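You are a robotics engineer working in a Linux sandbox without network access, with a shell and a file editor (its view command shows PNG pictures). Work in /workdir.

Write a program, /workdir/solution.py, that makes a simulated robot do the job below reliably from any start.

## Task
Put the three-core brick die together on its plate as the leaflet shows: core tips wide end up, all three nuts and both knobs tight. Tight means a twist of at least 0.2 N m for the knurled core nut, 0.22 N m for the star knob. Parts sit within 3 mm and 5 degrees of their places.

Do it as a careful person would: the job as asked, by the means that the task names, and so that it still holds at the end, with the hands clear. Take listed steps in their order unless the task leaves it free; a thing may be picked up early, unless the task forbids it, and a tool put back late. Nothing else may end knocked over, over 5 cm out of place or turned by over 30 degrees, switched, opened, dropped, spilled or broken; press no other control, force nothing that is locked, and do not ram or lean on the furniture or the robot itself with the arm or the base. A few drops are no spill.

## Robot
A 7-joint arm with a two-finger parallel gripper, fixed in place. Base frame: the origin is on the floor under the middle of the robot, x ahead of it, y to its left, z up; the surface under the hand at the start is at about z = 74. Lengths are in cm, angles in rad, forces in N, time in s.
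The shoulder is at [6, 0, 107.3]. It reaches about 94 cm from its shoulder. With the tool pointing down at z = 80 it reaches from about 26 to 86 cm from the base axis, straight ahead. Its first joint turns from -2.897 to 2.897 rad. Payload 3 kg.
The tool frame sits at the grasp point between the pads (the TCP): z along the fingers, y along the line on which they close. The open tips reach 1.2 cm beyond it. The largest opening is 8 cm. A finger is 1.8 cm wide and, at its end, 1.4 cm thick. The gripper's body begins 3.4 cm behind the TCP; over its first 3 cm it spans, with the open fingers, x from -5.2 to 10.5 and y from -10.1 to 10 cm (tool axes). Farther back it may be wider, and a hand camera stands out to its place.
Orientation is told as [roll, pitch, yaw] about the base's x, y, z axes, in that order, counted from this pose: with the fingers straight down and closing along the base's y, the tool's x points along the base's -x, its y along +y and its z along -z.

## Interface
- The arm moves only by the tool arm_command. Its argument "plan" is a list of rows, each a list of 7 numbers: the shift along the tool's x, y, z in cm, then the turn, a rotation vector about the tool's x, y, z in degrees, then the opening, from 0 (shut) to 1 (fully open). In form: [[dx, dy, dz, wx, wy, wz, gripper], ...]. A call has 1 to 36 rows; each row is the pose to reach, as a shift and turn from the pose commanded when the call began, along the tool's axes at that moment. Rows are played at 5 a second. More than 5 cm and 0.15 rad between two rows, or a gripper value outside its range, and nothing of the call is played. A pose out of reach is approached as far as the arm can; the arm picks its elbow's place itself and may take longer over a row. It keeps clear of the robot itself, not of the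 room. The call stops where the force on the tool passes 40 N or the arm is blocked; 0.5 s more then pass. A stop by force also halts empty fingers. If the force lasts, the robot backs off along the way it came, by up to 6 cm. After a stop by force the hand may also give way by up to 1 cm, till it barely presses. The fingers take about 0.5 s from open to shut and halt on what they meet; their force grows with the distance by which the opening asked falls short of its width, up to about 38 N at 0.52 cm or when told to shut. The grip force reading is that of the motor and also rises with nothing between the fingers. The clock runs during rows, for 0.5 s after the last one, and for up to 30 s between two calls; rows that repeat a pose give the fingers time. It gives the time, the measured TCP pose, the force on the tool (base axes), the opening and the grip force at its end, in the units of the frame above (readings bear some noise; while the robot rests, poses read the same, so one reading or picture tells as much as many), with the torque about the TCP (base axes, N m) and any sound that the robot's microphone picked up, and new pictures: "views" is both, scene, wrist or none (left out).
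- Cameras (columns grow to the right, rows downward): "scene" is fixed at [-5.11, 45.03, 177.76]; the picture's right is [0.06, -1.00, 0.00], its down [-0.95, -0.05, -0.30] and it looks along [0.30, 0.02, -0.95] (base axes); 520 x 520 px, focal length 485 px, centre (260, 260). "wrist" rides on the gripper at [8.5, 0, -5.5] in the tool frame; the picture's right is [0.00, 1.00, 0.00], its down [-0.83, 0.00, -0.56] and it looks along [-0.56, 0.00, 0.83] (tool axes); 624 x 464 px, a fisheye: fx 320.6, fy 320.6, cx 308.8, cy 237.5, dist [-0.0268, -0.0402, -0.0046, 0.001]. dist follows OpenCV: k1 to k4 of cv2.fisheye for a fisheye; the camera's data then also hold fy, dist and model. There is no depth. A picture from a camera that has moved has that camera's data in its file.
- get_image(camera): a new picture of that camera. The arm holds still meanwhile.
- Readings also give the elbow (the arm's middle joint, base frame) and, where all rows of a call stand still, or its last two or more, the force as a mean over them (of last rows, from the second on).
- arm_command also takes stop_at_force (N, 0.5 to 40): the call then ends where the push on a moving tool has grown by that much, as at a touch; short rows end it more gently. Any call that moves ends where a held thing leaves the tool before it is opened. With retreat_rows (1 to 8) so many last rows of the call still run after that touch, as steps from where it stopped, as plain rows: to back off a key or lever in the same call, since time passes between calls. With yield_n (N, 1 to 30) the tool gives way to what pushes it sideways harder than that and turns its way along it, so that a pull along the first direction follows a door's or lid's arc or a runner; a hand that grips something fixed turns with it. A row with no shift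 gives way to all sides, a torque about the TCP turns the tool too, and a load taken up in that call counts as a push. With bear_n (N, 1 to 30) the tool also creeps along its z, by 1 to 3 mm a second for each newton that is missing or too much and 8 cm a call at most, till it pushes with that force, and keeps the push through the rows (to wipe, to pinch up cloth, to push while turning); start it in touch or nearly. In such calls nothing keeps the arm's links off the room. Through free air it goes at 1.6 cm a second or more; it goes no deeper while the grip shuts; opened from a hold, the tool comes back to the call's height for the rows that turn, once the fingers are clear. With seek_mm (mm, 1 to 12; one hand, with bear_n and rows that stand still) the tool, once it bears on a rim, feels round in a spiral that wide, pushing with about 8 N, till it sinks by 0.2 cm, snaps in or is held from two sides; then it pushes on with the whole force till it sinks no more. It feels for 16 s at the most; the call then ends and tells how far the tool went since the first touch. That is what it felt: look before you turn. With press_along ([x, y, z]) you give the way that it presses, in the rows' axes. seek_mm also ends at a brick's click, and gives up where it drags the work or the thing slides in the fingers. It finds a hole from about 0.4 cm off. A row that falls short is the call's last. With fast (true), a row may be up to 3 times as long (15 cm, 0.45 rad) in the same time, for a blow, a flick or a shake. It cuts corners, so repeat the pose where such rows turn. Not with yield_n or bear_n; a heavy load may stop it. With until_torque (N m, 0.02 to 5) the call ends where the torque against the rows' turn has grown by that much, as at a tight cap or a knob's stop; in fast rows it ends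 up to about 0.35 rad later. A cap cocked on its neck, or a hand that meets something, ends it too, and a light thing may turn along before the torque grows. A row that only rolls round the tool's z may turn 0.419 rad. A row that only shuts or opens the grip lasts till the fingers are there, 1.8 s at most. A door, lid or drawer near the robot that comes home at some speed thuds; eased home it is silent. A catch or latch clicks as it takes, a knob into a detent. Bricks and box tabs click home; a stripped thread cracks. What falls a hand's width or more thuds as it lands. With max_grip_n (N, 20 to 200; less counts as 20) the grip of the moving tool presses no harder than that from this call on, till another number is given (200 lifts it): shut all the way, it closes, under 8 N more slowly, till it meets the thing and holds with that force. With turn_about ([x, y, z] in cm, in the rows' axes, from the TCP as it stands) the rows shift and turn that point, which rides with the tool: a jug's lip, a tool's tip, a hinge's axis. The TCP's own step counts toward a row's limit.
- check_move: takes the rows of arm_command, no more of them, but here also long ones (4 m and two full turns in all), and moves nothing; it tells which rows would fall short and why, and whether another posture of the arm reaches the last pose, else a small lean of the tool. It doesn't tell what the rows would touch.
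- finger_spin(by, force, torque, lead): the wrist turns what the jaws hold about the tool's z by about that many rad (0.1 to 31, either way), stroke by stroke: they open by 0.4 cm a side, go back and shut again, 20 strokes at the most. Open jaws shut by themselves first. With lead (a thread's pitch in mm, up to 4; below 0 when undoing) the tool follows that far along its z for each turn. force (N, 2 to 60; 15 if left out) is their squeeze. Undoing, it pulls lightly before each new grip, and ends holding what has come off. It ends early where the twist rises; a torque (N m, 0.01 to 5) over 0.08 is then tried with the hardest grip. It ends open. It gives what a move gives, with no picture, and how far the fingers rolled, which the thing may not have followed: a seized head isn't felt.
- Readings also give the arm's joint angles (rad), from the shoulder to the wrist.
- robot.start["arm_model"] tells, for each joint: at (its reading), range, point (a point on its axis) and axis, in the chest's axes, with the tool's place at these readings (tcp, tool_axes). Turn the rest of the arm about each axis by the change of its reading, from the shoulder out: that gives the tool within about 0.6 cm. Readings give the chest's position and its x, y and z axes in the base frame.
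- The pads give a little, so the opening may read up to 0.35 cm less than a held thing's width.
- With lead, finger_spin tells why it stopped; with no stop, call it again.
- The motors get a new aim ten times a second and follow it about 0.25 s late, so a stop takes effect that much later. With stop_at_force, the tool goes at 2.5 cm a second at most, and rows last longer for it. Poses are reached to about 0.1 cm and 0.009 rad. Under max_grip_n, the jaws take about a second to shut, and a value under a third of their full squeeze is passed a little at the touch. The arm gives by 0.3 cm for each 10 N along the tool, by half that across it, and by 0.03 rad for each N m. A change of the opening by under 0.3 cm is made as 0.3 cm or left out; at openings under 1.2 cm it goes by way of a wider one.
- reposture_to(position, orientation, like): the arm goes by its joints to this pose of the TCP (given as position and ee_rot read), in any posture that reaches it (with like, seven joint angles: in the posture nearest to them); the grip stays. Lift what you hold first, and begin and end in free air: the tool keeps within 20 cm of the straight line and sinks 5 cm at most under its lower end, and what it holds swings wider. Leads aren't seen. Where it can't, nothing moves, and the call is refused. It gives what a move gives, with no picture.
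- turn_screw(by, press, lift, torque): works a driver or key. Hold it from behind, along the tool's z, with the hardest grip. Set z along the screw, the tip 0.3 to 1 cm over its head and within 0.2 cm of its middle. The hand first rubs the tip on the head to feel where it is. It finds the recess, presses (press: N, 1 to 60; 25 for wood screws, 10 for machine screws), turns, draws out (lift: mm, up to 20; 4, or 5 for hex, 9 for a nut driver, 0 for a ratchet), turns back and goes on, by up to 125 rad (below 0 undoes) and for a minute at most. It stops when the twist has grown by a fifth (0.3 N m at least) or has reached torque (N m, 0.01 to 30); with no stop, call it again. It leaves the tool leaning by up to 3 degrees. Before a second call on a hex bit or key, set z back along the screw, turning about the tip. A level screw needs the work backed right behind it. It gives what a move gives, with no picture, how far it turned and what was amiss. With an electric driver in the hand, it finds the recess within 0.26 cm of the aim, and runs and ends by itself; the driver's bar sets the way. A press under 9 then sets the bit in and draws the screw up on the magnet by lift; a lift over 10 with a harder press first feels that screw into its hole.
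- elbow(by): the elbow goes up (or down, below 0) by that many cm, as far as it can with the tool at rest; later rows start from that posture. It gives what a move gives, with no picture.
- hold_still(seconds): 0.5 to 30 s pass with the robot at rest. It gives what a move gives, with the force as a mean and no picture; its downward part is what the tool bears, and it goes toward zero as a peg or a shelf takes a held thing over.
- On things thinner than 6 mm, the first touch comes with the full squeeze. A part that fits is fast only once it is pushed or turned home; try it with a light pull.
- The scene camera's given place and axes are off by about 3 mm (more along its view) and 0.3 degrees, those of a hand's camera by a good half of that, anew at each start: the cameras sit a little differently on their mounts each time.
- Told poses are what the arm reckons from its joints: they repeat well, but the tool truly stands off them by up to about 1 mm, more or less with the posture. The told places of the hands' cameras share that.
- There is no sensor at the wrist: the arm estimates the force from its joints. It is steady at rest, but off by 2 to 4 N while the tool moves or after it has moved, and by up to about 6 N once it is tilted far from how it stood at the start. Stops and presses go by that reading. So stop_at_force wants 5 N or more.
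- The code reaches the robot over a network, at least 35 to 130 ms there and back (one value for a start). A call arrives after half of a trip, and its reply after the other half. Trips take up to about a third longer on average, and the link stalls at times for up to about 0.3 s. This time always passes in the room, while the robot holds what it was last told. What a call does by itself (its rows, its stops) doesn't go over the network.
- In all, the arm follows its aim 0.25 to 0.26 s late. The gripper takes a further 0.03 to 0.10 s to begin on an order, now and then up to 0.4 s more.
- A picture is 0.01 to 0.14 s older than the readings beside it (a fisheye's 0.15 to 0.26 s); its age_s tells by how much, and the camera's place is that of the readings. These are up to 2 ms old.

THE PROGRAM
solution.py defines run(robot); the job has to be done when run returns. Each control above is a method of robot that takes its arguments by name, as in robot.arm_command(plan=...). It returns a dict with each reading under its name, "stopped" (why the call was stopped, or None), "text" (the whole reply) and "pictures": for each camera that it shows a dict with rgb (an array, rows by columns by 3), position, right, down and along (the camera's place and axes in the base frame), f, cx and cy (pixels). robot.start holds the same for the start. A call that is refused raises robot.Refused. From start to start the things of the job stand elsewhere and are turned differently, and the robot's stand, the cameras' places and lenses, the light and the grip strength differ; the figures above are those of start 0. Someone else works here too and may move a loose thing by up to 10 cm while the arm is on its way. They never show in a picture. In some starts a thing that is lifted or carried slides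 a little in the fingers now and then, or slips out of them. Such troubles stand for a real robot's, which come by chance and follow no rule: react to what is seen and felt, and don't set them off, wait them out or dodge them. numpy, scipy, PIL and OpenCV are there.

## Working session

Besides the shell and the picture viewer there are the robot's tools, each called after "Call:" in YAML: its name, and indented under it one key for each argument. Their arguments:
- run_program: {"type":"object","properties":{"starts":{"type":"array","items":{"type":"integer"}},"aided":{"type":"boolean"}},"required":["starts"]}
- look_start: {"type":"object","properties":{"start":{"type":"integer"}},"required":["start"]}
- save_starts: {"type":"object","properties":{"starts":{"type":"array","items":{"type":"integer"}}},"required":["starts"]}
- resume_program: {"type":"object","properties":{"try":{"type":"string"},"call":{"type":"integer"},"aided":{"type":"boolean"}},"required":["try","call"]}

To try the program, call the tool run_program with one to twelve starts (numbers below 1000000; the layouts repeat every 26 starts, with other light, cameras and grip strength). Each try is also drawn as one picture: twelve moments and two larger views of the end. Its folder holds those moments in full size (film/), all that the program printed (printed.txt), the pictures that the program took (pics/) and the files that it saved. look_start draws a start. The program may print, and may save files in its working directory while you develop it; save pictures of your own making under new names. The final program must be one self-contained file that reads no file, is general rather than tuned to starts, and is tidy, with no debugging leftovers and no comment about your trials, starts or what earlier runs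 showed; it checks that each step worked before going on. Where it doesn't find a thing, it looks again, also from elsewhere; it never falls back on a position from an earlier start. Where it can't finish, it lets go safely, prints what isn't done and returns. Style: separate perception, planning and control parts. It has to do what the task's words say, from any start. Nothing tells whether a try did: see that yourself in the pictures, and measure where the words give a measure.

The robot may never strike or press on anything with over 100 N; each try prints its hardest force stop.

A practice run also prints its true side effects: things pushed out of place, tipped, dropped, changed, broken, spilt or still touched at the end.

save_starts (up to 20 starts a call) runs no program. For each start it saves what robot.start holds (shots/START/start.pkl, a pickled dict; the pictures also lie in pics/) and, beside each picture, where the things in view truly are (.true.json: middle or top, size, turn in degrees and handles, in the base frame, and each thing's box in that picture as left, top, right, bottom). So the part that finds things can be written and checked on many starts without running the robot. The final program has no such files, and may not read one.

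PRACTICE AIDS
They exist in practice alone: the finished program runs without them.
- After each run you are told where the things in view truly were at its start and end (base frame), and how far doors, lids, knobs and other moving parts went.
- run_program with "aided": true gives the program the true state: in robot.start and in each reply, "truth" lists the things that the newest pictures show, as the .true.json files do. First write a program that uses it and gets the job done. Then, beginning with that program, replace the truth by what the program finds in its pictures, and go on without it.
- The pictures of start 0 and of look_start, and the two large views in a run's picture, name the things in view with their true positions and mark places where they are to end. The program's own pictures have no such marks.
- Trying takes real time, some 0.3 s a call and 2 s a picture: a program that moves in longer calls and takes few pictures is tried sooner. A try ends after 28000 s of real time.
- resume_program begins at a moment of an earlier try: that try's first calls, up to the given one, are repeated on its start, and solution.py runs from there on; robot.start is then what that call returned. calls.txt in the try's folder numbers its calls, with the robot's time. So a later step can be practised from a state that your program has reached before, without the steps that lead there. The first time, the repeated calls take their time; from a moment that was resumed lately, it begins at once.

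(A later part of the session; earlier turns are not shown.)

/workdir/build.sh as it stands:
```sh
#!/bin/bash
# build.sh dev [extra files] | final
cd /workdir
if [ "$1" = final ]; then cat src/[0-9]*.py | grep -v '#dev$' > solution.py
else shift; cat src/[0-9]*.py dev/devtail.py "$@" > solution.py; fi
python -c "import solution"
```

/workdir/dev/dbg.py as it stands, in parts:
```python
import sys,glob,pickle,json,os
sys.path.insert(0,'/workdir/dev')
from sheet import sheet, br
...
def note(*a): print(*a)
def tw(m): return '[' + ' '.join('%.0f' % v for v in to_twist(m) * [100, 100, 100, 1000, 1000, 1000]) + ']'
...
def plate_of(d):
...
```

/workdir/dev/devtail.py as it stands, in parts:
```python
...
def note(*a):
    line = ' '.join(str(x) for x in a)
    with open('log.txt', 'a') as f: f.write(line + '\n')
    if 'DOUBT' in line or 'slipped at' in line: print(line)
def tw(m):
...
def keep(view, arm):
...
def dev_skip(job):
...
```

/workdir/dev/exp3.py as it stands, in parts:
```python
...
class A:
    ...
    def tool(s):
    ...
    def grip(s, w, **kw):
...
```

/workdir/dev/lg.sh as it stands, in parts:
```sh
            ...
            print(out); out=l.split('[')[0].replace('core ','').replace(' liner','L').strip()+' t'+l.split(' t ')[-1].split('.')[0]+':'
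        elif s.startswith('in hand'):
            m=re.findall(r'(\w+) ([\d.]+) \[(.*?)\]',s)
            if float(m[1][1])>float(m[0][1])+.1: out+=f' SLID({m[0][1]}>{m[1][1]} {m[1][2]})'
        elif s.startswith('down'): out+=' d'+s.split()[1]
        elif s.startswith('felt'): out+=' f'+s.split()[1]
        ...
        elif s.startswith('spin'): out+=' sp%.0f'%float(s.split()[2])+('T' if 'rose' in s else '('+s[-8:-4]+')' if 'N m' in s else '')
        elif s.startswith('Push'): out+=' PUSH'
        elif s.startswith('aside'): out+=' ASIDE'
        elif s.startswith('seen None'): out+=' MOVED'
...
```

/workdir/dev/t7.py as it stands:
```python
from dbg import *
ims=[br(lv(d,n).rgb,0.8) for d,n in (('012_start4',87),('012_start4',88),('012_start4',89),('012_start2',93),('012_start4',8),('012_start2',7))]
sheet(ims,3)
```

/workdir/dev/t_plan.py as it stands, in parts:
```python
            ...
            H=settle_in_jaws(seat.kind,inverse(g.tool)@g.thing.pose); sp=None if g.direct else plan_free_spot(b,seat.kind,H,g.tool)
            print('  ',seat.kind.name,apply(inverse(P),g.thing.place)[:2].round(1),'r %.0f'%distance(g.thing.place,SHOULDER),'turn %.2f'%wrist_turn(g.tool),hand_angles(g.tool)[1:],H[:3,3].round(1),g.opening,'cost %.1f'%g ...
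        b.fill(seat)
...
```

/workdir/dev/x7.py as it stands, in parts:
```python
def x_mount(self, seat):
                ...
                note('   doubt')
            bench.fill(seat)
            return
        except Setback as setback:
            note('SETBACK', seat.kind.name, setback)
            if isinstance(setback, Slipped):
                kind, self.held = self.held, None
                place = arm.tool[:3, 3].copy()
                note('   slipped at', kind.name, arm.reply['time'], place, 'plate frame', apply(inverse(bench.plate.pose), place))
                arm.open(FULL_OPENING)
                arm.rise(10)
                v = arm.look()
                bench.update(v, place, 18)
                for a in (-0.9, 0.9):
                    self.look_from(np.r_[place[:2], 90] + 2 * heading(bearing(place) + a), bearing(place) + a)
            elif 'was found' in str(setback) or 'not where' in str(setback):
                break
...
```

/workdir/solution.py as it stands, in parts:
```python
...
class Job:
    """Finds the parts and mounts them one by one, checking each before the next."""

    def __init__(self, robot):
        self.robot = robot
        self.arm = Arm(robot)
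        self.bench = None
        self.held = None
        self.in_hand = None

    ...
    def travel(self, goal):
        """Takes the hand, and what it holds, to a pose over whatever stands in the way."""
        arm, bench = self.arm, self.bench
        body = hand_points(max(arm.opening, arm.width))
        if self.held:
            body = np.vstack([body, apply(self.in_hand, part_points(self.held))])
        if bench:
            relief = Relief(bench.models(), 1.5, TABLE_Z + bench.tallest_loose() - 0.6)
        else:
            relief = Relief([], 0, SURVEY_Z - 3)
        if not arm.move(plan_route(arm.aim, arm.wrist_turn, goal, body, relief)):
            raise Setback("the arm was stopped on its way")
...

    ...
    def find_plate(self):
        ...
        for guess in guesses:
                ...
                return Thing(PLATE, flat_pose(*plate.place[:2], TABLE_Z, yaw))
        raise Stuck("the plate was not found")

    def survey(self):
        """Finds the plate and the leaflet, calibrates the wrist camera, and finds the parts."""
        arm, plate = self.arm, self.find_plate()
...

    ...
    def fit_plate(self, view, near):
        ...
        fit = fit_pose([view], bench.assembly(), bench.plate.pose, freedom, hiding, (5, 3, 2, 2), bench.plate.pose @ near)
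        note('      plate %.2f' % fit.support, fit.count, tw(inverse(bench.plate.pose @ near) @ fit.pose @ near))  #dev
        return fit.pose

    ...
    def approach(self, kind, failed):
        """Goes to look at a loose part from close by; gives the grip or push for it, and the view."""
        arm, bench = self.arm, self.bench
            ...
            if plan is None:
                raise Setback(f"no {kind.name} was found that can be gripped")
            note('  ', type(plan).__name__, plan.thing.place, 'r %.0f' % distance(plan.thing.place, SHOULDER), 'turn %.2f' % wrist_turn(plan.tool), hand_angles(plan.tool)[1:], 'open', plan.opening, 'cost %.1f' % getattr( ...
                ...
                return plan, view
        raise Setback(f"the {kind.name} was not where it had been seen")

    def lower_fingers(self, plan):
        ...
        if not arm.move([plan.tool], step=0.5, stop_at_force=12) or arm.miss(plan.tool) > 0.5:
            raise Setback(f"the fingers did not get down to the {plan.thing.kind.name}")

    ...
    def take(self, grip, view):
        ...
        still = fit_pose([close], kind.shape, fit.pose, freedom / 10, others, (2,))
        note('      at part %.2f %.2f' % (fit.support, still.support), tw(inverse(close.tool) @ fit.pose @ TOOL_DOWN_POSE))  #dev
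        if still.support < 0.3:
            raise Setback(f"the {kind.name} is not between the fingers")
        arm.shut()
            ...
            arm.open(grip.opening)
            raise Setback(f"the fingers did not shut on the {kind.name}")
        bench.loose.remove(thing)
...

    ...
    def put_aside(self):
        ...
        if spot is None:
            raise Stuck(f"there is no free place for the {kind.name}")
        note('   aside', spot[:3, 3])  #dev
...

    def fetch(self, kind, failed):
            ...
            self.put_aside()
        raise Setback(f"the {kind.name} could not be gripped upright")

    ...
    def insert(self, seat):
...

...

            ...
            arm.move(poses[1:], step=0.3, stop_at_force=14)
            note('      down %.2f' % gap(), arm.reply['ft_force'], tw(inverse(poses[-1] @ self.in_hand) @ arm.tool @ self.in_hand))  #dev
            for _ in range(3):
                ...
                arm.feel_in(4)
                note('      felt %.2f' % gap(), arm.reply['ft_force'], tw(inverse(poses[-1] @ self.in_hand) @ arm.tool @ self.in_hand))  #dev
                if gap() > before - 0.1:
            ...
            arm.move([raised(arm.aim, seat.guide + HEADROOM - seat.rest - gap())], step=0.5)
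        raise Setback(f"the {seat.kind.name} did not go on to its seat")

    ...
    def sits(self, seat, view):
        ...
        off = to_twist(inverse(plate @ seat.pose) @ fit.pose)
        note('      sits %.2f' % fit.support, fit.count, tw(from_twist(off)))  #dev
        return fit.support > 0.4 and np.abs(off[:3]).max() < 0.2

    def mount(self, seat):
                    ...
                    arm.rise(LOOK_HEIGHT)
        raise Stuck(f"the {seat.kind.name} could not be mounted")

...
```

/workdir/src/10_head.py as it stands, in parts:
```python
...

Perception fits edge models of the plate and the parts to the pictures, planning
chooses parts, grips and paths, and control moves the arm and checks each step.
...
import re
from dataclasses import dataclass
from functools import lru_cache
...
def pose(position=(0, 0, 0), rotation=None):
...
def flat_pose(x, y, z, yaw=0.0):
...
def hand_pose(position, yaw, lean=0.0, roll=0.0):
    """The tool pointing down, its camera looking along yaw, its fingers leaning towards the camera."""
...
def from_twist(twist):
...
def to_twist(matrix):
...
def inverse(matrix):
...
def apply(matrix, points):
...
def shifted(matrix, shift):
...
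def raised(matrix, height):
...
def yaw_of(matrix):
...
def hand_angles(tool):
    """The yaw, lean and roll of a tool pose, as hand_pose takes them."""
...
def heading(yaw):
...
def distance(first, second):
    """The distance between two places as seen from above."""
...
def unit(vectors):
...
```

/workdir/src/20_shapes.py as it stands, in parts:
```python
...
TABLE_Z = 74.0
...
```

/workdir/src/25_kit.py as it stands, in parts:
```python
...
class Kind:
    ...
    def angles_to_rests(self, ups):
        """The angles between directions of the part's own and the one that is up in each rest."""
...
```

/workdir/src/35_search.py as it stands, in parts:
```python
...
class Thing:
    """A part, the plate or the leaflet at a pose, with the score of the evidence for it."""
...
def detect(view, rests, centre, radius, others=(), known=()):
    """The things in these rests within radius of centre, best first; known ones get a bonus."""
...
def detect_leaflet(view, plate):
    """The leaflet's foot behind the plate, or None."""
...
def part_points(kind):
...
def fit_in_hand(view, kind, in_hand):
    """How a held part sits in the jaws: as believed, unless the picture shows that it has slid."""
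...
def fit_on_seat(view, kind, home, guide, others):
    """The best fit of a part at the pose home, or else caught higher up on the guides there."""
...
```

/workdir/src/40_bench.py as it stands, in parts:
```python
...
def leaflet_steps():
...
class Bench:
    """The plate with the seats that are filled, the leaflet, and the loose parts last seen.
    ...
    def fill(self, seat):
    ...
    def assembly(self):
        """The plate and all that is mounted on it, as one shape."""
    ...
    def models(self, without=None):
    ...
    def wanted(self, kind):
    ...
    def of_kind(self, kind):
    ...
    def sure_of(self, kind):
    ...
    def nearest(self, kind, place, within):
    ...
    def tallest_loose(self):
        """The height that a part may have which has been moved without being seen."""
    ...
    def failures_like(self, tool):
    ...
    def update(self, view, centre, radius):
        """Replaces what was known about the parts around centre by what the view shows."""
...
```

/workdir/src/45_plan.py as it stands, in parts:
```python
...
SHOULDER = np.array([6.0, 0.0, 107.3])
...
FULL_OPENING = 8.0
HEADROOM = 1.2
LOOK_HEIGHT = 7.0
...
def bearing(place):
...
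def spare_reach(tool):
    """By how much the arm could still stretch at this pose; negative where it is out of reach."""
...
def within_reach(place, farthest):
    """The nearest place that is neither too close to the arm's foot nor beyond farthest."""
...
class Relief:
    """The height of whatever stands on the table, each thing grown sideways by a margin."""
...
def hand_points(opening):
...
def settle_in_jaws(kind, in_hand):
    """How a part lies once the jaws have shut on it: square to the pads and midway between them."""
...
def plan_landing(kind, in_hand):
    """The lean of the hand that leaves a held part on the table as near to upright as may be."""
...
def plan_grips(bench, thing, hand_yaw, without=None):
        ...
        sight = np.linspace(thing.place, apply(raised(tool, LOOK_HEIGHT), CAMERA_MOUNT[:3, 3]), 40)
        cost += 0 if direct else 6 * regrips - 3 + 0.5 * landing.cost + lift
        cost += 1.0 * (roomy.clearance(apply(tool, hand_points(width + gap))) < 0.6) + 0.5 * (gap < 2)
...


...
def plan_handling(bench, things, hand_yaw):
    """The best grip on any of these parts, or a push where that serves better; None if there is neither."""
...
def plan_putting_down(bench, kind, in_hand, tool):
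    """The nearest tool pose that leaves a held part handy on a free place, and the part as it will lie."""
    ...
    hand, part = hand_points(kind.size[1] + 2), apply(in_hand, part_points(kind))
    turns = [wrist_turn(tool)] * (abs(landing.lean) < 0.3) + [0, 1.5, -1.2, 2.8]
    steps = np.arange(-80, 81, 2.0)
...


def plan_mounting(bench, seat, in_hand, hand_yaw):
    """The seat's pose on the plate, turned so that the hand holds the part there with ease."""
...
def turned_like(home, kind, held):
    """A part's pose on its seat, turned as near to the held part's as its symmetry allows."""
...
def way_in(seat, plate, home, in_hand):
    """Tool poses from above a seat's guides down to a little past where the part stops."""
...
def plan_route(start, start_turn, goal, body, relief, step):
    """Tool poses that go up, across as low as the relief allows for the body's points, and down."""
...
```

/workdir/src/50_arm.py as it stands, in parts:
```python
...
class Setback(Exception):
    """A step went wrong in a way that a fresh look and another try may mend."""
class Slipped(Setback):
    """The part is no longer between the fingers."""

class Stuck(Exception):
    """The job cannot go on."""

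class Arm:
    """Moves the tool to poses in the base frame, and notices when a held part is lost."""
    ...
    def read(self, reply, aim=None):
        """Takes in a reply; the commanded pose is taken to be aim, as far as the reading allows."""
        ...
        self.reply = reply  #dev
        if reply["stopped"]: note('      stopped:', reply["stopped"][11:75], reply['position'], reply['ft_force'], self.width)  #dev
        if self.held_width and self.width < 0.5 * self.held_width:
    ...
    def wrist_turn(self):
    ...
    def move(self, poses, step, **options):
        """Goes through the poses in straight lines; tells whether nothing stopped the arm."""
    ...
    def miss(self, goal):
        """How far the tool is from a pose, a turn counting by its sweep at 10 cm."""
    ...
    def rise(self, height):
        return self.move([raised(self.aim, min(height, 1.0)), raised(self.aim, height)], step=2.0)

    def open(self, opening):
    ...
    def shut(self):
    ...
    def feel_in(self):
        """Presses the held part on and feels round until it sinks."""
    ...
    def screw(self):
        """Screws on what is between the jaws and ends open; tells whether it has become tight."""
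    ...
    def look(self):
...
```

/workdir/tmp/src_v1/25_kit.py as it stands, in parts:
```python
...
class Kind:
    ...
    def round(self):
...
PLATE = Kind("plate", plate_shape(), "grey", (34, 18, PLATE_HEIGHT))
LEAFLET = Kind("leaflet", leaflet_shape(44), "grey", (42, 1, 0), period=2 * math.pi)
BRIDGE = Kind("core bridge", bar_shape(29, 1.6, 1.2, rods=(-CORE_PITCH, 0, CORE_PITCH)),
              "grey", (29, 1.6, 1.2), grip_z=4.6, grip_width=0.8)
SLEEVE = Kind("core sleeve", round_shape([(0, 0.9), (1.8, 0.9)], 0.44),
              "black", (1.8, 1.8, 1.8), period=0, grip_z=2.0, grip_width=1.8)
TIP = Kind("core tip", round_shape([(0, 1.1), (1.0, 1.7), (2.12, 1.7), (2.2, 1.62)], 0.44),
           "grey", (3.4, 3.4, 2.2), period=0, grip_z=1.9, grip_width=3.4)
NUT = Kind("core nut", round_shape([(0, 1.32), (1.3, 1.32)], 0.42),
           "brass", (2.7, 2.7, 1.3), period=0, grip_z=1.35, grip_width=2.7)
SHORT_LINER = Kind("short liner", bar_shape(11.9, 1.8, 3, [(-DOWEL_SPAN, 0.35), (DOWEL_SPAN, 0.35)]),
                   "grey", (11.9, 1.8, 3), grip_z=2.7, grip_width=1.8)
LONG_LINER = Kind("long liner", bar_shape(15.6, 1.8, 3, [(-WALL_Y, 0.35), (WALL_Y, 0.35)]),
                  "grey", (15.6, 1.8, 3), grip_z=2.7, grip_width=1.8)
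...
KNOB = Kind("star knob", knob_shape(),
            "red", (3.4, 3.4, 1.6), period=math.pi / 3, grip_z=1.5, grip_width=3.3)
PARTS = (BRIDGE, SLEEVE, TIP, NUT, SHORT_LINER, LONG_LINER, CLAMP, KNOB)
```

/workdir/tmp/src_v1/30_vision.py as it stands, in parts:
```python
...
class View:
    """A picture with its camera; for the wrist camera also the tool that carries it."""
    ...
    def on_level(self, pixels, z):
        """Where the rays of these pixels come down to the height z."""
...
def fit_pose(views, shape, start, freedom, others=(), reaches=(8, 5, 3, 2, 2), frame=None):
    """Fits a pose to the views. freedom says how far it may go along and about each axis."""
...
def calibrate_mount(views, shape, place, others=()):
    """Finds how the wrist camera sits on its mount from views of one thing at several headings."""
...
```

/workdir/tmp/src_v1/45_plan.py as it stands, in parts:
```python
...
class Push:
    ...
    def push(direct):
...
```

```bash
cd /workdir; cat > src/60_job.py <<'E'
# =============================================================================
# Control: the job
# =============================================================================

SURVEY_Z = 105.0
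SURVEY_SPOTS = ((-26, -9), (26, -9), (0, -9), (30, 8), (-30, 8), (0, 8), (46, -6), (-46, -6))
SURVEY_YAWS = (0.0, 1.6, -1.2)
HOME_GAP = 0.16
TRIES = 8


class Job:
    """Finds the parts and mounts them one by one, checking each before the next."""

    def __init__(self, robot):
        self.robot = robot
        self.arm = Arm(robot)
        self.bench = None
        self.held = None
        self.in_hand = None

    # Getting about and looking round

    def travel(self, goal):
        """Takes the hand, and what it holds, to a pose over whatever stands in the way."""
        arm, bench = self.arm, self.bench
        body, step = hand_points(max(arm.opening, arm.width)), 3.0
        if self.held:
            body, step = np.vstack([body, apply(self.in_hand, part_points(self.held))]), 1.2
        if bench:
            relief = Relief(bench.models(), 1.5, TABLE_Z + bench.tallest_loose() - 0.6)
        else:
            relief = Relief([], 0, SURVEY_Z - 3)
        unhindered = arm.move(plan_route(arm.aim, arm.wrist_turn, goal, body, relief, step), 1.3 * step)
        if not unhindered or arm.miss(goal) > 0.3 and not (arm.move([goal], step) and arm.miss(goal) < 0.4):
            if bench:
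                bench.failures.append(goal)
            raise Setback("the arm did not get to its goal")

    def look_from(self, place, yaw, lean=0.0):
        """A view from near a place; from wherever the arm has got to, if it falls short."""
        try:
            self.travel(hand_pose(within_reach(place, 72), yaw, lean))
        except Slipped:
            raise
        except Setback as setback:
            print(setback)
        return self.arm.look()

    def find_plate(self, guesses):
        """Looks for the plate at each guess, and then to both sides of the last."""
        sides = [SHOULDER + 55 * heading(bearing(guesses[-1]) + side) for side in (0.5, -0.5, 1, -1)]
        for guess in guesses + sides:
            away = bearing(guess)
            view = self.look_from(np.r_[(guess - 6 * heading(away))[:2], SURVEY_Z], away, 0.25)
            for plate in detect(view, [PLATE.upright], guess, 25):
                note('plate', plate.score, plate.place)  #dev
                behind = plate.pose[:3, 1] @ heading(bearing(plate.place)) > 0
                return Thing(PLATE, plate.footing @ flat_pose(0, 0, 0, 0 if behind else math.pi))
        raise Stuck("the plate was not found")

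    def survey(self):
        """Finds the plate and the leaflet, calibrates the wrist camera, and finds the parts."""
        scene = View(self.robot.start["pictures"]["scene"])
        middle = scene.on_level(scene.centre, TABLE_Z)
        plate = self.find_plate([thing.place for thing in detect(scene, [PLATE.upright], middle, 35)] + [middle])
        away = yaw_of(plate.pose) + math.pi / 2
        view = self.look_from(apply(plate.pose, (0, 3, SURVEY_Z - TABLE_Z)), away, 0.2)
        leaflet = detect_leaflet(view, plate) or Thing(LEAFLET, plate.pose @ flat_pose(0, 18, 0))
        self.bench = Bench(plate, leaflet)
        yaws = away + np.array([-1.3, -0.4, 0.6, 1.6])
        views = [self.look_from(plate.place + 3 * heading(yaw) + (0, 0, 16), yaw) for yaw in yaws]
        self.arm.mount_error, plate.pose = calibrate_mount(views, PLATE.shape, plate.pose)
        note('leaflet', tw(inverse(plate.pose) @ leaflet.pose), 'mount', self.arm.mount_error, 'plate', repr(to_twist(plate.pose).round(4).tolist()).replace(',', ''))  #dev
        self.search(SURVEY_SPOTS, 0.0, lambda: all(self.bench.sure_of(k) >= self.bench.wanted(k) for k in PARTS))

    def search(self, spots, yaw, done):
        """Looks over the table from above one spot after another, until done."""
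        bench = self.bench
        yaw += yaw_of(bench.plate.pose) + math.pi / 2
        for spot in spots:
            if done():
                return
            above = apply(bench.plate.pose, (*spot, 26))
            bench.update(self.look_from(above, yaw, 0.2), above + 5 * heading(yaw), 27)
            note('  survey', spot, [len(bench.of_kind(k)) for k in PARTS])  #dev

    def search_for(self, kind, round_number):
        """Looks for a missing part, which may have fallen over, from the nearest spots first."""
        bench = self.bench
        here = apply(inverse(bench.plate.pose), self.arm.tool[:3, 3])
        if round_number:
            bench.fallen.add(kind)
        spots = [tuple(here[:2])] + sorted(SURVEY_SPOTS, key=lambda spot: distance(spot, here))
        self.search(spots, SURVEY_YAWS[round_number % len(SURVEY_YAWS)], lambda: bench.sure_of(kind))

    def fit_plate(self, view, seat):
        """The plate as this view shows it, most true to the seat; follows it if it has been moved."""
        bench = self.bench
        shape, frame = bench.assembly(), bench.plate.pose @ seat.pose
        freedom = np.array([0.15, 0.15, 0.08, 0.002, 0.002, 0.004])
        fit = fit_pose([view], shape, bench.plate.pose, freedom, (), (5, 3, 2, 2), frame)
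        note('      plate %.2f' % fit.support, fit.count, tw(inverse(frame) @ fit.pose @ seat.pose))  #dev
        if fit.support > 0.45:
            return fit.pose
        wide = fit_pose([view], shape, bench.plate.pose, freedom * (5, 5, 1, 1, 1, 8), (), (20, 12, 8, 5, 3, 2), frame)
        if wide.support > max(0.5, fit.support + 0.15):
            bench.plate = Thing(PLATE, wide.pose)
            return wide.pose
        if fit.support > 0.3:
            return fit.pose
        bench.plate = self.find_plate([bench.plate.place])
        raise Setback("the plate is not where it was")

    # Taking a part and putting it down

    def choose(self, kind):
        """The best grip or push for a part of this kind; looks for one if none is known."""
        bench = self.bench
        for round_number in range(len(SURVEY_YAWS) + 1):
            self.search_for(kind, round_number)
            plan = plan_handling(bench, bench.of_kind(kind), self.arm.yaw)
            if plan and bench.failures_like(plan.tool) <= round_number:
                return plan
            for thing in bench.of_kind(kind):
                thing.score = min(thing.score, SURE_SCORE)
        raise Stuck(f"no {kind.name} was found that can be gripped")

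    def approach(self, kind):
        """Goes to look at a loose part from close by; gives the grip or push for it, and the view."""
        arm, bench, confirmed = self.arm, self.bench, None
        for _ in range(TRIES):
            plan = self.choose(kind)
            note('  ', type(plan).__name__, plan.thing.place, 'rest', kind.rests.index(plan.thing.rest), 'r %.0f' % distance(plan.thing.place, SHOULDER), 'turn %.2f' % wrist_turn(plan.tool), hand_angles(plan.tool)[1:], 'open', plan.opening, 'regrips', getattr(plan, 'regrips', 0), 'cost %.1f' % getattr(plan, 'cost', 0))  #dev
            seen_before = plan.thing is confirmed
            arm.opening = plan.opening
            self.travel(raised(plan.tool, LOOK_HEIGHT))
            view = arm.look()
            bench.update(view, plan.thing.place, 13)
            confirmed = bench.nearest(kind, plan.thing.place, 1.5)
            note('      seen', confirmed and (round(float(confirmed.score), 2), kind.rests.index(confirmed.rest), confirmed.place - plan.thing.place))  #dev
            plan = confirmed and plan_handling(bench, [confirmed], arm.yaw)
            if plan and arm.miss(raised(plan.tool, LOOK_HEIGHT)) < 5:
                return plan, view
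            if plan and seen_before:
                self.travel(raised(plan.tool, LOOK_HEIGHT))
                return plan, view
        raise Setback(f"the {kind.name} was not where it had been seen")

    def lower_fingers(self, plan):
        arm = self.arm
        arm.opening = plan.opening
        arm.move([raised(plan.tool, 5)] * 2, 1.5)
        if not arm.move([plan.tool], 0.5, stop_at_force=12) or arm.miss(plan.tool) > 0.5:
            raise Setback(f"the fingers did not get down to the {plan.thing.kind.name}")

    def slide(self, push):
        arm = self.arm
        self.lower_fingers(push)
        arm.move([push.end], 0.5, stop_at_force=20)
        way = unit(push.end[:3, 3] - push.tool[:3, 3])
        push.thing.pose = shifted(push.thing.pose, (arm.tool[:3, 3] - push.tool[:3, 3] - 0.5 * way) * (1, 1, 0))
        arm.move([shifted(arm.aim, -0.4 * way)], 0.5)
        arm.rise(LOOK_HEIGHT)

    def take(self, grip, view):
        arm, bench, thing = self.arm, self.bench, grip.thing
        kind = thing.kind
        self.lower_fingers(grip)
        bench.loose.remove(thing)
        close, others = arm.look(), bench.models()
        freedom = np.array([0.3, 0.3, 0.1, 0, 0, 0.03 * bool(thing.rest.period)])
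        fit = fit_pose([view, close], kind.shape, thing.pose, freedom, others, (4, 3, 2, 2), thing.footing)
        still = fit_pose([close], kind.shape, fit.pose, freedom / 10, others, (2,), thing.footing)
        note('      at part %.2f %.2f' % (fit.support, still.support), tw(inverse(thing.pose) @ fit.pose))  #dev
        if still.support < 0.3:
            raise Setback(f"the {kind.name} is not between the fingers")
        arm.shut()
        note('      width', arm.width, grip.width)  #dev
        if not -0.45 < arm.width - grip.width < 0.3:
            arm.open(grip.opening)
            raise Setback(f"the fingers did not shut on the {kind.name}")
        self.held, self.in_hand = kind, settle_in_jaws(kind, inverse(close.tool) @ fit.pose)

    def let_go(self):
        self.held = None
        self.arm.open(self.arm.width + 1.4)

    def look_at_held(self):
        """Finds how the part sits in the jaws; gives the view, and whether the part was made out."""
        view = self.arm.look()
        fit = fit_in_hand(view, self.held, self.in_hand)
        self.in_hand = inverse(view.tool) @ fit.pose
        view.hand.append((self.held.shape, fit.pose))
        return view, fit.support > 0.3

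    def put_aside(self):
        """Sets the held part down on a free place within easy reach, as upright as the hand can."""
        arm, bench, kind, hover = self.arm, self.bench, self.held, None
        for _ in range(4):
            plan = plan_putting_down(bench, kind, self.in_hand, arm.tool)
            if plan is None:
                raise Stuck(f"there is no free place for the {kind.name}")
            put, thing = plan
            note('   aside', thing.place, 'rest', kind.rests.index(thing.rest), 'turn %.2f' % wrist_turn(put), hand_angles(put)[1:], plan_landing(kind, self.in_hand))  #dev
            arrived, hover = hover is not None and arm.miss(raised(put, 3)) < 3, raised(put, 3)
            if arrived:
                break
            self.travel(hover)
            bench.update(self.look_at_held()[0], thing.place, 12)
        arm.move([raised(put, 1.5)] * 2, 0.5)
        arm.move([raised(put, -0.1)], 0.3, stop_at_force=10)
        note('      put %.2f' % (arm.tool - put)[2, 3])  #dev
        self.let_go()
        bench.loose.append(thing)
        if thing.rest is not kind.upright:
            bench.fallen.add(kind)
        arm.rise(LOOK_HEIGHT)

    def fetch(self, kind):
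        """Gets a part of this kind into a grip for mounting, by way of better places if need be."""
        for _ in range(TRIES):
            plan, view = self.approach(kind)
            self.bench.failures.append(plan.tool)
            if isinstance(plan, Push):
                self.slide(plan)
                continue
            self.take(plan, view)
            self.bench.failures.pop()
            dev_hook(self, plan)  #dev
            if not plan.regrips:
                return
            self.put_aside()
        raise Setback(f"the {kind.name} could not be gripped upright")

    # Mounting

    def offset(self, home):
        """Where the held part is, counted from the pose home."""
        return (inverse(home) @ self.arm.tool @ self.in_hand)[:3, 3]

    def aim_at(self, seat):
        """Looks at the held part and the plate; gives the plate's pose and the part's on its seat."""
        view, made_out = self.look_at_held()
        pitch = math.acos(min(1.0, -self.in_hand[2, 2]))
        if not made_out or pitch > (0.05 if seat.thread else 0.1):
            raise Askew(f"the {seat.kind.name} sits askew in the fingers")
        plate = self.fit_plate(view, seat)
        return plate, turned_like(plate @ seat.pose, seat.kind, view.tool @ self.in_hand)

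    def press_home(self, seat, plate, home):
        """Lowers the held part over its guides, feeling for them where it is held up."""
        arm, poses = self.arm, way_in(seat, plate, home, self.in_hand)
        arm.move([poses[0]] * 2, 0.5)
        arm.move(poses[1:], 0.3, stop_at_force=14)
        gaps = [math.inf, self.offset(home)[2] - seat.thread]
        note('      down %.2f' % gaps[-1], arm.reply['ft_force'], self.offset(home))  #dev
        while HOME_GAP < gaps[-1] < gaps[-2] - 0.1:
            arm.feel_in()
            gaps.append(self.offset(home)[2] - seat.thread)
            note('      felt %.2f' % gaps[-1], arm.reply['ft_force'], self.offset(home))  #dev
        return gaps[-1] <= HOME_GAP

    def insert(self, seat):
        """Brings the held part down on its seat, or on to its thread; gives the seat's pose."""
        arm, bench = self.arm, self.bench
        for tries_left in (3, 2, 1, 0):
            offset = self.offset(bench.plate.pose @ seat.pose)
            if math.hypot(*offset[:2]) < 0.8 and offset[2] < seat.guide + 0.3:
                _, home = self.aim_at(seat)
                if self.offset(home)[2] - seat.thread <= HOME_GAP and math.hypot(*self.offset(home)[:2]) < 0.3:
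                    return home
                arm.move([raised(arm.aim, seat.guide + HEADROOM - offset[2])], 0.5)
            if tries_left:
                home = bench.plate.pose @ plan_mounting(bench, seat, self.in_hand, arm.yaw)
                self.travel(raised(way_in(seat, bench.plate.pose, home, self.in_hand)[0], HEADROOM - 0.4))
                plate, home = self.aim_at(seat)
                if self.press_home(seat, plate, home):
                    return home
        raise Askew(f"the {seat.kind.name} did not go on to its seat")

    def tighten(self, kind, home):
        """Screws the part home until it takes the torque."""
        arm = self.arm
        for _ in range(6):
            tight = arm.screw()
            if arm.width < 0.8 * kind.size[0]:
                raise Slipped("the part is no longer between the fingers")
            self.held = None
            if tight:
                return
            arm.move([hand_pose(apply(home, (0, 0, kind.grip_z + 0.35)), arm.yaw)] * 2, 0.5, stop_at_force=12)
        raise Setback(f"the {kind.name} did not become tight")

    def find_on_seat(self, seat):
        """The part that is on a seat or its guides, and whether it is down; looks from two sides."""
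        arm, bench, kind = self.arm, self.bench, seat.kind
        above = apply(bench.plate.pose @ seat.pose, (0, 0, kind.grip_z + LOOK_HEIGHT))
        yaw, caught = yaw_of(bench.plate.pose) + math.pi / 2, None
        for swing in (None, 0.7, -0.7):
            if swing or distance(arm.tool[:3, 3], above) > 4:
                self.travel(hand_pose(above, yaw + (swing or 0)))
            view = arm.look()
            plate = self.fit_plate(view, seat)
            fit = fit_on_seat(view, kind, plate @ seat.pose, seat.guide, [(bench.assembly(), plate)])
            off = to_twist(inverse(plate @ seat.pose) @ fit.pose)
            note('      sits %.2f' % fit.support, fit.count, tw(from_twist(off)))  #dev
            if fit.support > 0.5 and np.abs(off[:3]).max() < 0.2:
                return Thing(kind, fit.pose, fit.support), True
            if fit.support > 0.6:
                caught = Thing(kind, fit.pose, 1.0)
        return caught, False

    def look_for_lost(self, seat):
        """Looks for a part that has left the fingers: on the table around, and on its seat."""
        arm, bench, place = self.arm, self.bench, self.arm.tool[:3, 3]
        note('   slipped at', arm.reply['time'], place, 'plate frame', apply(inverse(bench.plate.pose), place))  #dev
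        self.held = None
        bench.fallen.add(seat.kind)
        arm.rise(max(2.0, TABLE_Z + 16 - place[2]))
        arm.open(FULL_OPENING)
        yaw = bearing(place)
        bench.update(self.look_from(np.r_[(place + 3 * heading(yaw))[:2], TABLE_Z + 18], yaw), place, 20)
        if distance(place, apply(bench.plate.pose, seat.pose[:3, 3])) < 5:
            bench.loose += filter(None, self.find_on_seat(seat)[:1])

    def try_to_mount(self, seat, setback):
        """One try at a step, after mending what the last setback left behind."""
        arm, bench, kind = self.arm, self.bench, seat.kind
        if isinstance(setback, Slipped):
            self.look_for_lost(seat)
        elif isinstance(setback, Askew):
            self.put_aside()
        elif setback and not self.held:
            arm.rise(LOOK_HEIGHT)
            bench.update(arm.look(), arm.tool[:3, 3], 13)
        if not self.held:
            self.fetch(kind)
        home = self.insert(seat)
        if seat.thread:
            self.tighten(kind, home)
        else:
            self.let_go()
        arm.rise(LOOK_HEIGHT)
        part, down = self.find_on_seat(seat)
        if part is None:
            raise Slipped("the part is not on its seat")
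        if not down:
            bench.loose.append(part)
            raise Setback(f"the {kind.name} is not down on its seat")

    def mount(self, seat):
        last_setback = None
        for _ in range(TRIES):
            try:
                self.try_to_mount(seat, last_setback)
                return self.bench.fill(seat)
            except Setback as setback:
                print(f"Trying again at the {seat.kind.name}: {setback}.")
                note('SETBACK', setback)  #dev
                last_setback = setback
        raise Stuck(f"the {seat.kind.name} could not be mounted")

    def work(self):
        self.survey()
        dev_skip(self)  #dev
        for seat in list(self.bench.open_seats):
            note(seat.kind.name, seat.pose[:2, 3], 't', self.arm.reply['time'])  #dev
            self.mount(seat)

    def withdraw(self):
        """Sets down whatever is still in the hand, and takes the hand clear."""
        if self.held and self.arm.held_width:
            with suppress(Setback, Stuck):
                self.put_aside()
        with suppress(Setback):
            self.arm.rise(8)


def run(robot):
    job = Job(robot)
    try:
        job.work()
        print("The die is assembled, with its nuts and knobs tight.")
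    except (Stuck, Setback, robot.Refused) as trouble:
        seats = job.bench.open_seats if job.bench else leaflet_steps()
        print(f"Stopped: {trouble}. Not mounted: {', '.join(seat.kind.name for seat in seats)}.")
    job.withdraw()
E
python - <<'E'
s=open('src/10_head.py').read()
s=s.replace("from dataclasses import","from contextlib import suppress\nfrom dataclasses import")
open('src/10_head.py','w').write(s)
s=open('src/50_arm.py').read()
s=s.replace('''class Stuck(''','''class Askew(Setback):
    """The part has to be put down and gripped afresh."""


class Stuck(''')
s=s.replace("raised(self.aim, height)], step=2.0)","raised(self.aim, height)], 2.0)")
open('src/50_arm.py','w').write(s)
s=open('dev/devtail.py').read()
s+='''def dev_hook(job, plan):
    pass
'''
s=s.replace("if 'DOUBT' in line or 'slipped at' in line: print(line)","if 'slipped at' in line: print(line)")
open('dev/devtail.py','w').write(s)
s=open('dev/lg.sh').read()
a=s.index("        elif s.startswith('in hand')"); b=s.index("        elif s.startswith('down')")
s=s[:a]+"        elif s.startswith('SLID'): out+=' SLID('+s[5:]+')'\n"+s[b:]
s=s.replace("out+=' ASIDE'","out+=' ASIDE'+s.split('rest ')[1][0]")
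s=s.replace("        elif s.startswith('Push')","        elif s.startswith('Grip') and ' regrips 0' not in s: out+=' G(rest%s,%s)'%(s.split('rest ')[1][0],s.split('regrips ')[1][0])\n        elif s.startswith('Push')")
open('dev/lg.sh','w').write(s)
E
./build.sh dev && cat > dev/t_plan2.py <<'E'
import sys,time; sys.path.insert(0,'/workdir/dev')
from dbg import *
P,L=plate_of('012_start4'); rng=np.random.default_rng(int(sys.argv[1]))
for kind in PARTS:
  for rest in kind.rests[1:]:
    for rep in range(2):
        b=Bench(Thing(PLATE,P),Thing(LEAFLET,L)); b.firm_ground+=list(apply(P,[(x,y,0) for x in(-42,45) for y in(-24,20)])[:,:2])
        x=rng.choice([-1,1])*rng.uniform(30,40); th=Thing(kind,P@flat_pose(x,rng.uniform(-18,8),0,rng.uniform(0,6.3))@rest.pose,1.0); b.loose=[th]
        out=f'{kind.name} r{distance(th.place,SHOULDER):.0f}:'; t=time.time()
        for step in range(5):
            g=plan_handling(b,[th],0)
            if g is None: out+=' NONE'; break
            if isinstance(g,Push): out+=' PUSH'; break
            out+=f' [{kind.rests.index(th.rest)} lean {hand_angles(g.tool)[1]:.1f} t{wrist_turn(g.tool):.1f}'
            if not g.regrips: break
            ih=settle_in_jaws(kind,inverse(g.tool)@th.pose); b.loose=[]; ld_=plan_landing(kind,ih)
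            r=plan_putting_down(b,kind,ih,g.tool)
            if r is None: out+=' NOSPOT'; break
            tilt=kind.angles_to_rests((r[0]@ih)[2,:3]).min(); drop=apply(r[0]@ih,kind.corners)[:,2].min()-74
            th=r[1]; b.loose=[th]; out+=f'>{ld_.lean:.2f} t{wrist_turn(r[0]):.1f} tilt{tilt:.2f} drop{drop:.2f} d{distance(r[0][:3,3],g.tool[:3,3]):.0f}]'
        print(out,'%.0fs'%(time.time()-t))
E
python dev/t_plan2.py 0
```

```text
Traceback (most recent call last):
  File "/workdir/dev/t_plan2.py", line 17, in <module>
    r=plan_putting_down(b,kind,ih,g.tool)
  File "sol", line 1245, in plan_putting_down
TypeError: can't multiply sequence by non-int of type 'numpy.bool'
```

```bash
cd /workdir; sed -i 's/    turns = \[wrist_turn(tool)\] \* (abs(landing.lean) < 0.3) + \[0, 1.5, -1.2, 2.8\]/    turns = [wrist_turn(tool) if abs(landing.lean) < 0.3 else 0, 1.5, 0, -1.2, 2.8]/' src/45_plan.py; python dev/t_plan2.py 0
```

```text
core bridge r44: [1 lean -0.3 t0.7>1.25 t0.0 tilt0.02 drop0.00 d4] [0 lean 0.0 t0.0 0s
core bridge r67: [1 lean 0.6 t1.1>-0.80 t1.5 tilt0.17 drop0.00 d2] [0 lean 0.0 t-1.6 0s
core sleeve r66: [1 lean -0.4 t-0.7>0.93 t-1.2 tilt0.24 drop0.00 d0] [0 lean 0.0 t-0.3 0s
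core sleeve r62: [1 lean -0.4 t0.6>0.93 t1.5 tilt0.24 drop0.00 d0] [0 lean 0.0 t-0.3 0s
core tip r63: [1 lean 0.5 t0.6>-0.53 t0.0 tilt0.00 drop0.00 d0] [0 lean 0.0 t-0.3 0s
core tip r53: [1 lean -0.1 t0.6>0.91 t0.0 tilt0.02 drop0.00 d0] [0 lean 0.0 t-0.3 0s
core tip r70: [2 lean -0.3 t3.2>0.95 t1.5 tilt0.32 drop0.00 d0] [0 lean 0.0 t-1.6 0s
core tip r76: [2 lean -0.5 t-0.7>0.93 t1.5 tilt0.14 drop0.00 d2] [0 lean 0.0 t-1.3 0s
core tip r71: [3 lean -0.5 t-1.3>0.95 t1.5 tilt0.12 drop0.00 d0] [2 lean 0.9 t-1.6>-0.55 t0.0 tilt0.12 drop0.00 d0] [0 lean 0.0 t-1.3 1s
core tip r59: [3 lean -0.5 t-0.5>0.95 t1.5 tilt0.12 drop0.00 d0] [2 lean -0.5 t1.5>0.93 t1.5 tilt0.14 drop0.00 d0] [0 lean 0.0 t-0.3 1s
core nut r74: [1 lean -0.3 t-1.0>0.91 t1.5 tilt0.36 drop0.00 d2] [0 lean 0.0 t-1.3 0s
core nut r67: [1 lean -0.3 t1.3>0.91 t1.5 tilt0.36 drop0.00 d0] [0 lean 0.0 t-1.3 0s
short liner r52: [1 lean -0.4 t1.4>1.17 t0.0 tilt0.00 drop0.00 d0] [2 lean 0.9 t-1.6>-0.62 t1.5 tilt0.05 drop0.00 d0] [0 lean 0.0 t-1.6 1s
short liner r57: [1 lean -0.4 t-0.6>1.17 t1.5 tilt0.00 drop0.00 d0] [2 lean 0.8 t-0.1>-0.65 t1.5 tilt0.12 drop0.00 d0] [0 lean 0.0 t-1.6 1s
short liner r64: [2 lean -0.2 t-0.0>1.23 t1.5 tilt0.14 drop0.00 d0] [0 lean 0.0 t-1.6 1s
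short liner r50: [2 lean 0.9 t-0.2>-0.62 t1.5 tilt0.05 drop0.00 d0] [0 lean 0.0 t-1.6 1s
long liner r51: [1 lean -0.4 t-0.7>1.17 t0.0 tilt0.00 drop0.00 d0] [2 lean 1.1 t-1.6>-0.47 t0.0 tilt0.00 drop0.00 d0] [0 lean 0.0 t0.0 1s
long liner r60: [1 lean -0.4 t1.3>1.17 t1.5 tilt0.00 drop-0.00 d0] [2 lean 0.8 t-0.1>-0.67 t1.5 tilt0.10 drop0.00 d0] [0 lean 0.0 t-1.7 1s
long liner r59: [2 lean 0.8 t0.1>-0.67 t1.5 tilt0.10 drop0.00 d0] [0 lean 0.0 t-1.7 1s
long liner r55: [2 lean 1.1 t-0.3>-0.47 t0.0 tilt0.00 drop0.00 d0] [0 lean 0.0 t0.0 1s
star knob r56: [1 lean -0.5 t0.3>0.91 t0.0 tilt0.16 drop0.00 d0] [0 lean 0.0 t-0.3 0s
star knob r54: [1 lean 0.9 t1.2>-0.54 t1.5 tilt0.13 drop0.00 d0] [0 lean 0.0 t-0.3 0s
star knob r69: [2 lean -0.5 t-1.6>0.96 t1.5 tilt0.11 drop-0.00 d2] [1 lean 0.9 t-1.6>-0.54 t0.0 tilt0.13 drop0.00 d0] [0 lean 0.0 t-1.6 1s
star knob r56: [2 lean -0.4 t-0.3>0.98 t0.0 tilt0.19 drop0.00 d0] [1 lean -0.5 t-0.0>0.91 t0.0 tilt0.16 drop0.00 d0] [0 lean 0.0 t-0.3 1s
```

```bash
cd /workdir; sed -i 's/6 \* regrips - 3 + 0.5 \* landing.cost + lift/6 * regrips - 3 + landing.cost + lift/' src/45_plan.py; cat > dev/x8.py <<'E'

_DROPPED = set()
def dev_skip(job):
    b = job.bench; keep = []
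    for kind in (BRIDGE, SLEEVE, TIP, NUT, SHORT_LINER, LONG_LINER):
        keep.append([s for s in b.open_seats if s.kind is kind][0])
    job._extra = [s for s in b.open_seats if s not in keep]
    b.open_seats = keep + job._extra
def x_work(self):
    self.survey(); dev_skip(self)
    for seat in list(self.bench.open_seats[:6]):
        note(seat.kind.name, seat.pose[:2, 3], 't', self.arm.reply['time'])
        self.mount(seat)
    note('star knob', '[', 't', self.arm.reply['time'])
    setback = None
    try: self.fetch(KNOB)
    except Slipped:
        self.look_for_lost(self.bench.open_seats[-1]); self.fetch(KNOB)
    self.put_aside()
Job.work = x_work
def dev_hook(job, plan):
    kind, arm = job.held, job.arm
    if kind in _DROPPED or plan.regrips: return
    _DROPPED.add(kind)
    if kind is BRIDGE and int(arm.reply['time'] * 10) % 2: return
    job.put_aside() if False else None
    put, thing = plan_putting_down(job.bench, kind, job.in_hand, arm.tool)
    yaw = hand_angles(put)[0]
    if kind.round: goal = hand_pose(np.r_[put[:2, 3], TABLE_Z + 4.5], yaw, 1.0)
    elif kind is BRIDGE: goal = hand_pose(np.r_[put[:2, 3], TABLE_Z + 5.5], yaw, 0.9)
    else: goal = hand_pose(np.r_[put[:2, 3], TABLE_Z + 5.5], yaw, 0, 0.7)
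    if spare_reach(goal) < 1: goal = hand_pose(goal[:3, 3], yaw, -0.8, 0)
    job.travel(goal); note('   X drop')
    arm.open(arm.width + 2)
    raise Slipped('dropped for the test')
def x_tighten(self, kind, home):
    self.let_go()
_fos = Job.find_on_seat
def x_find(self, seat):
    r = _fos(self, seat)
    return (r[0], True) if seat.thread else r
Job.tighten, Job.find_on_seat = x_tighten, x_find
E
./build.sh dev dev/x8.py
```

```text
(no output)
```

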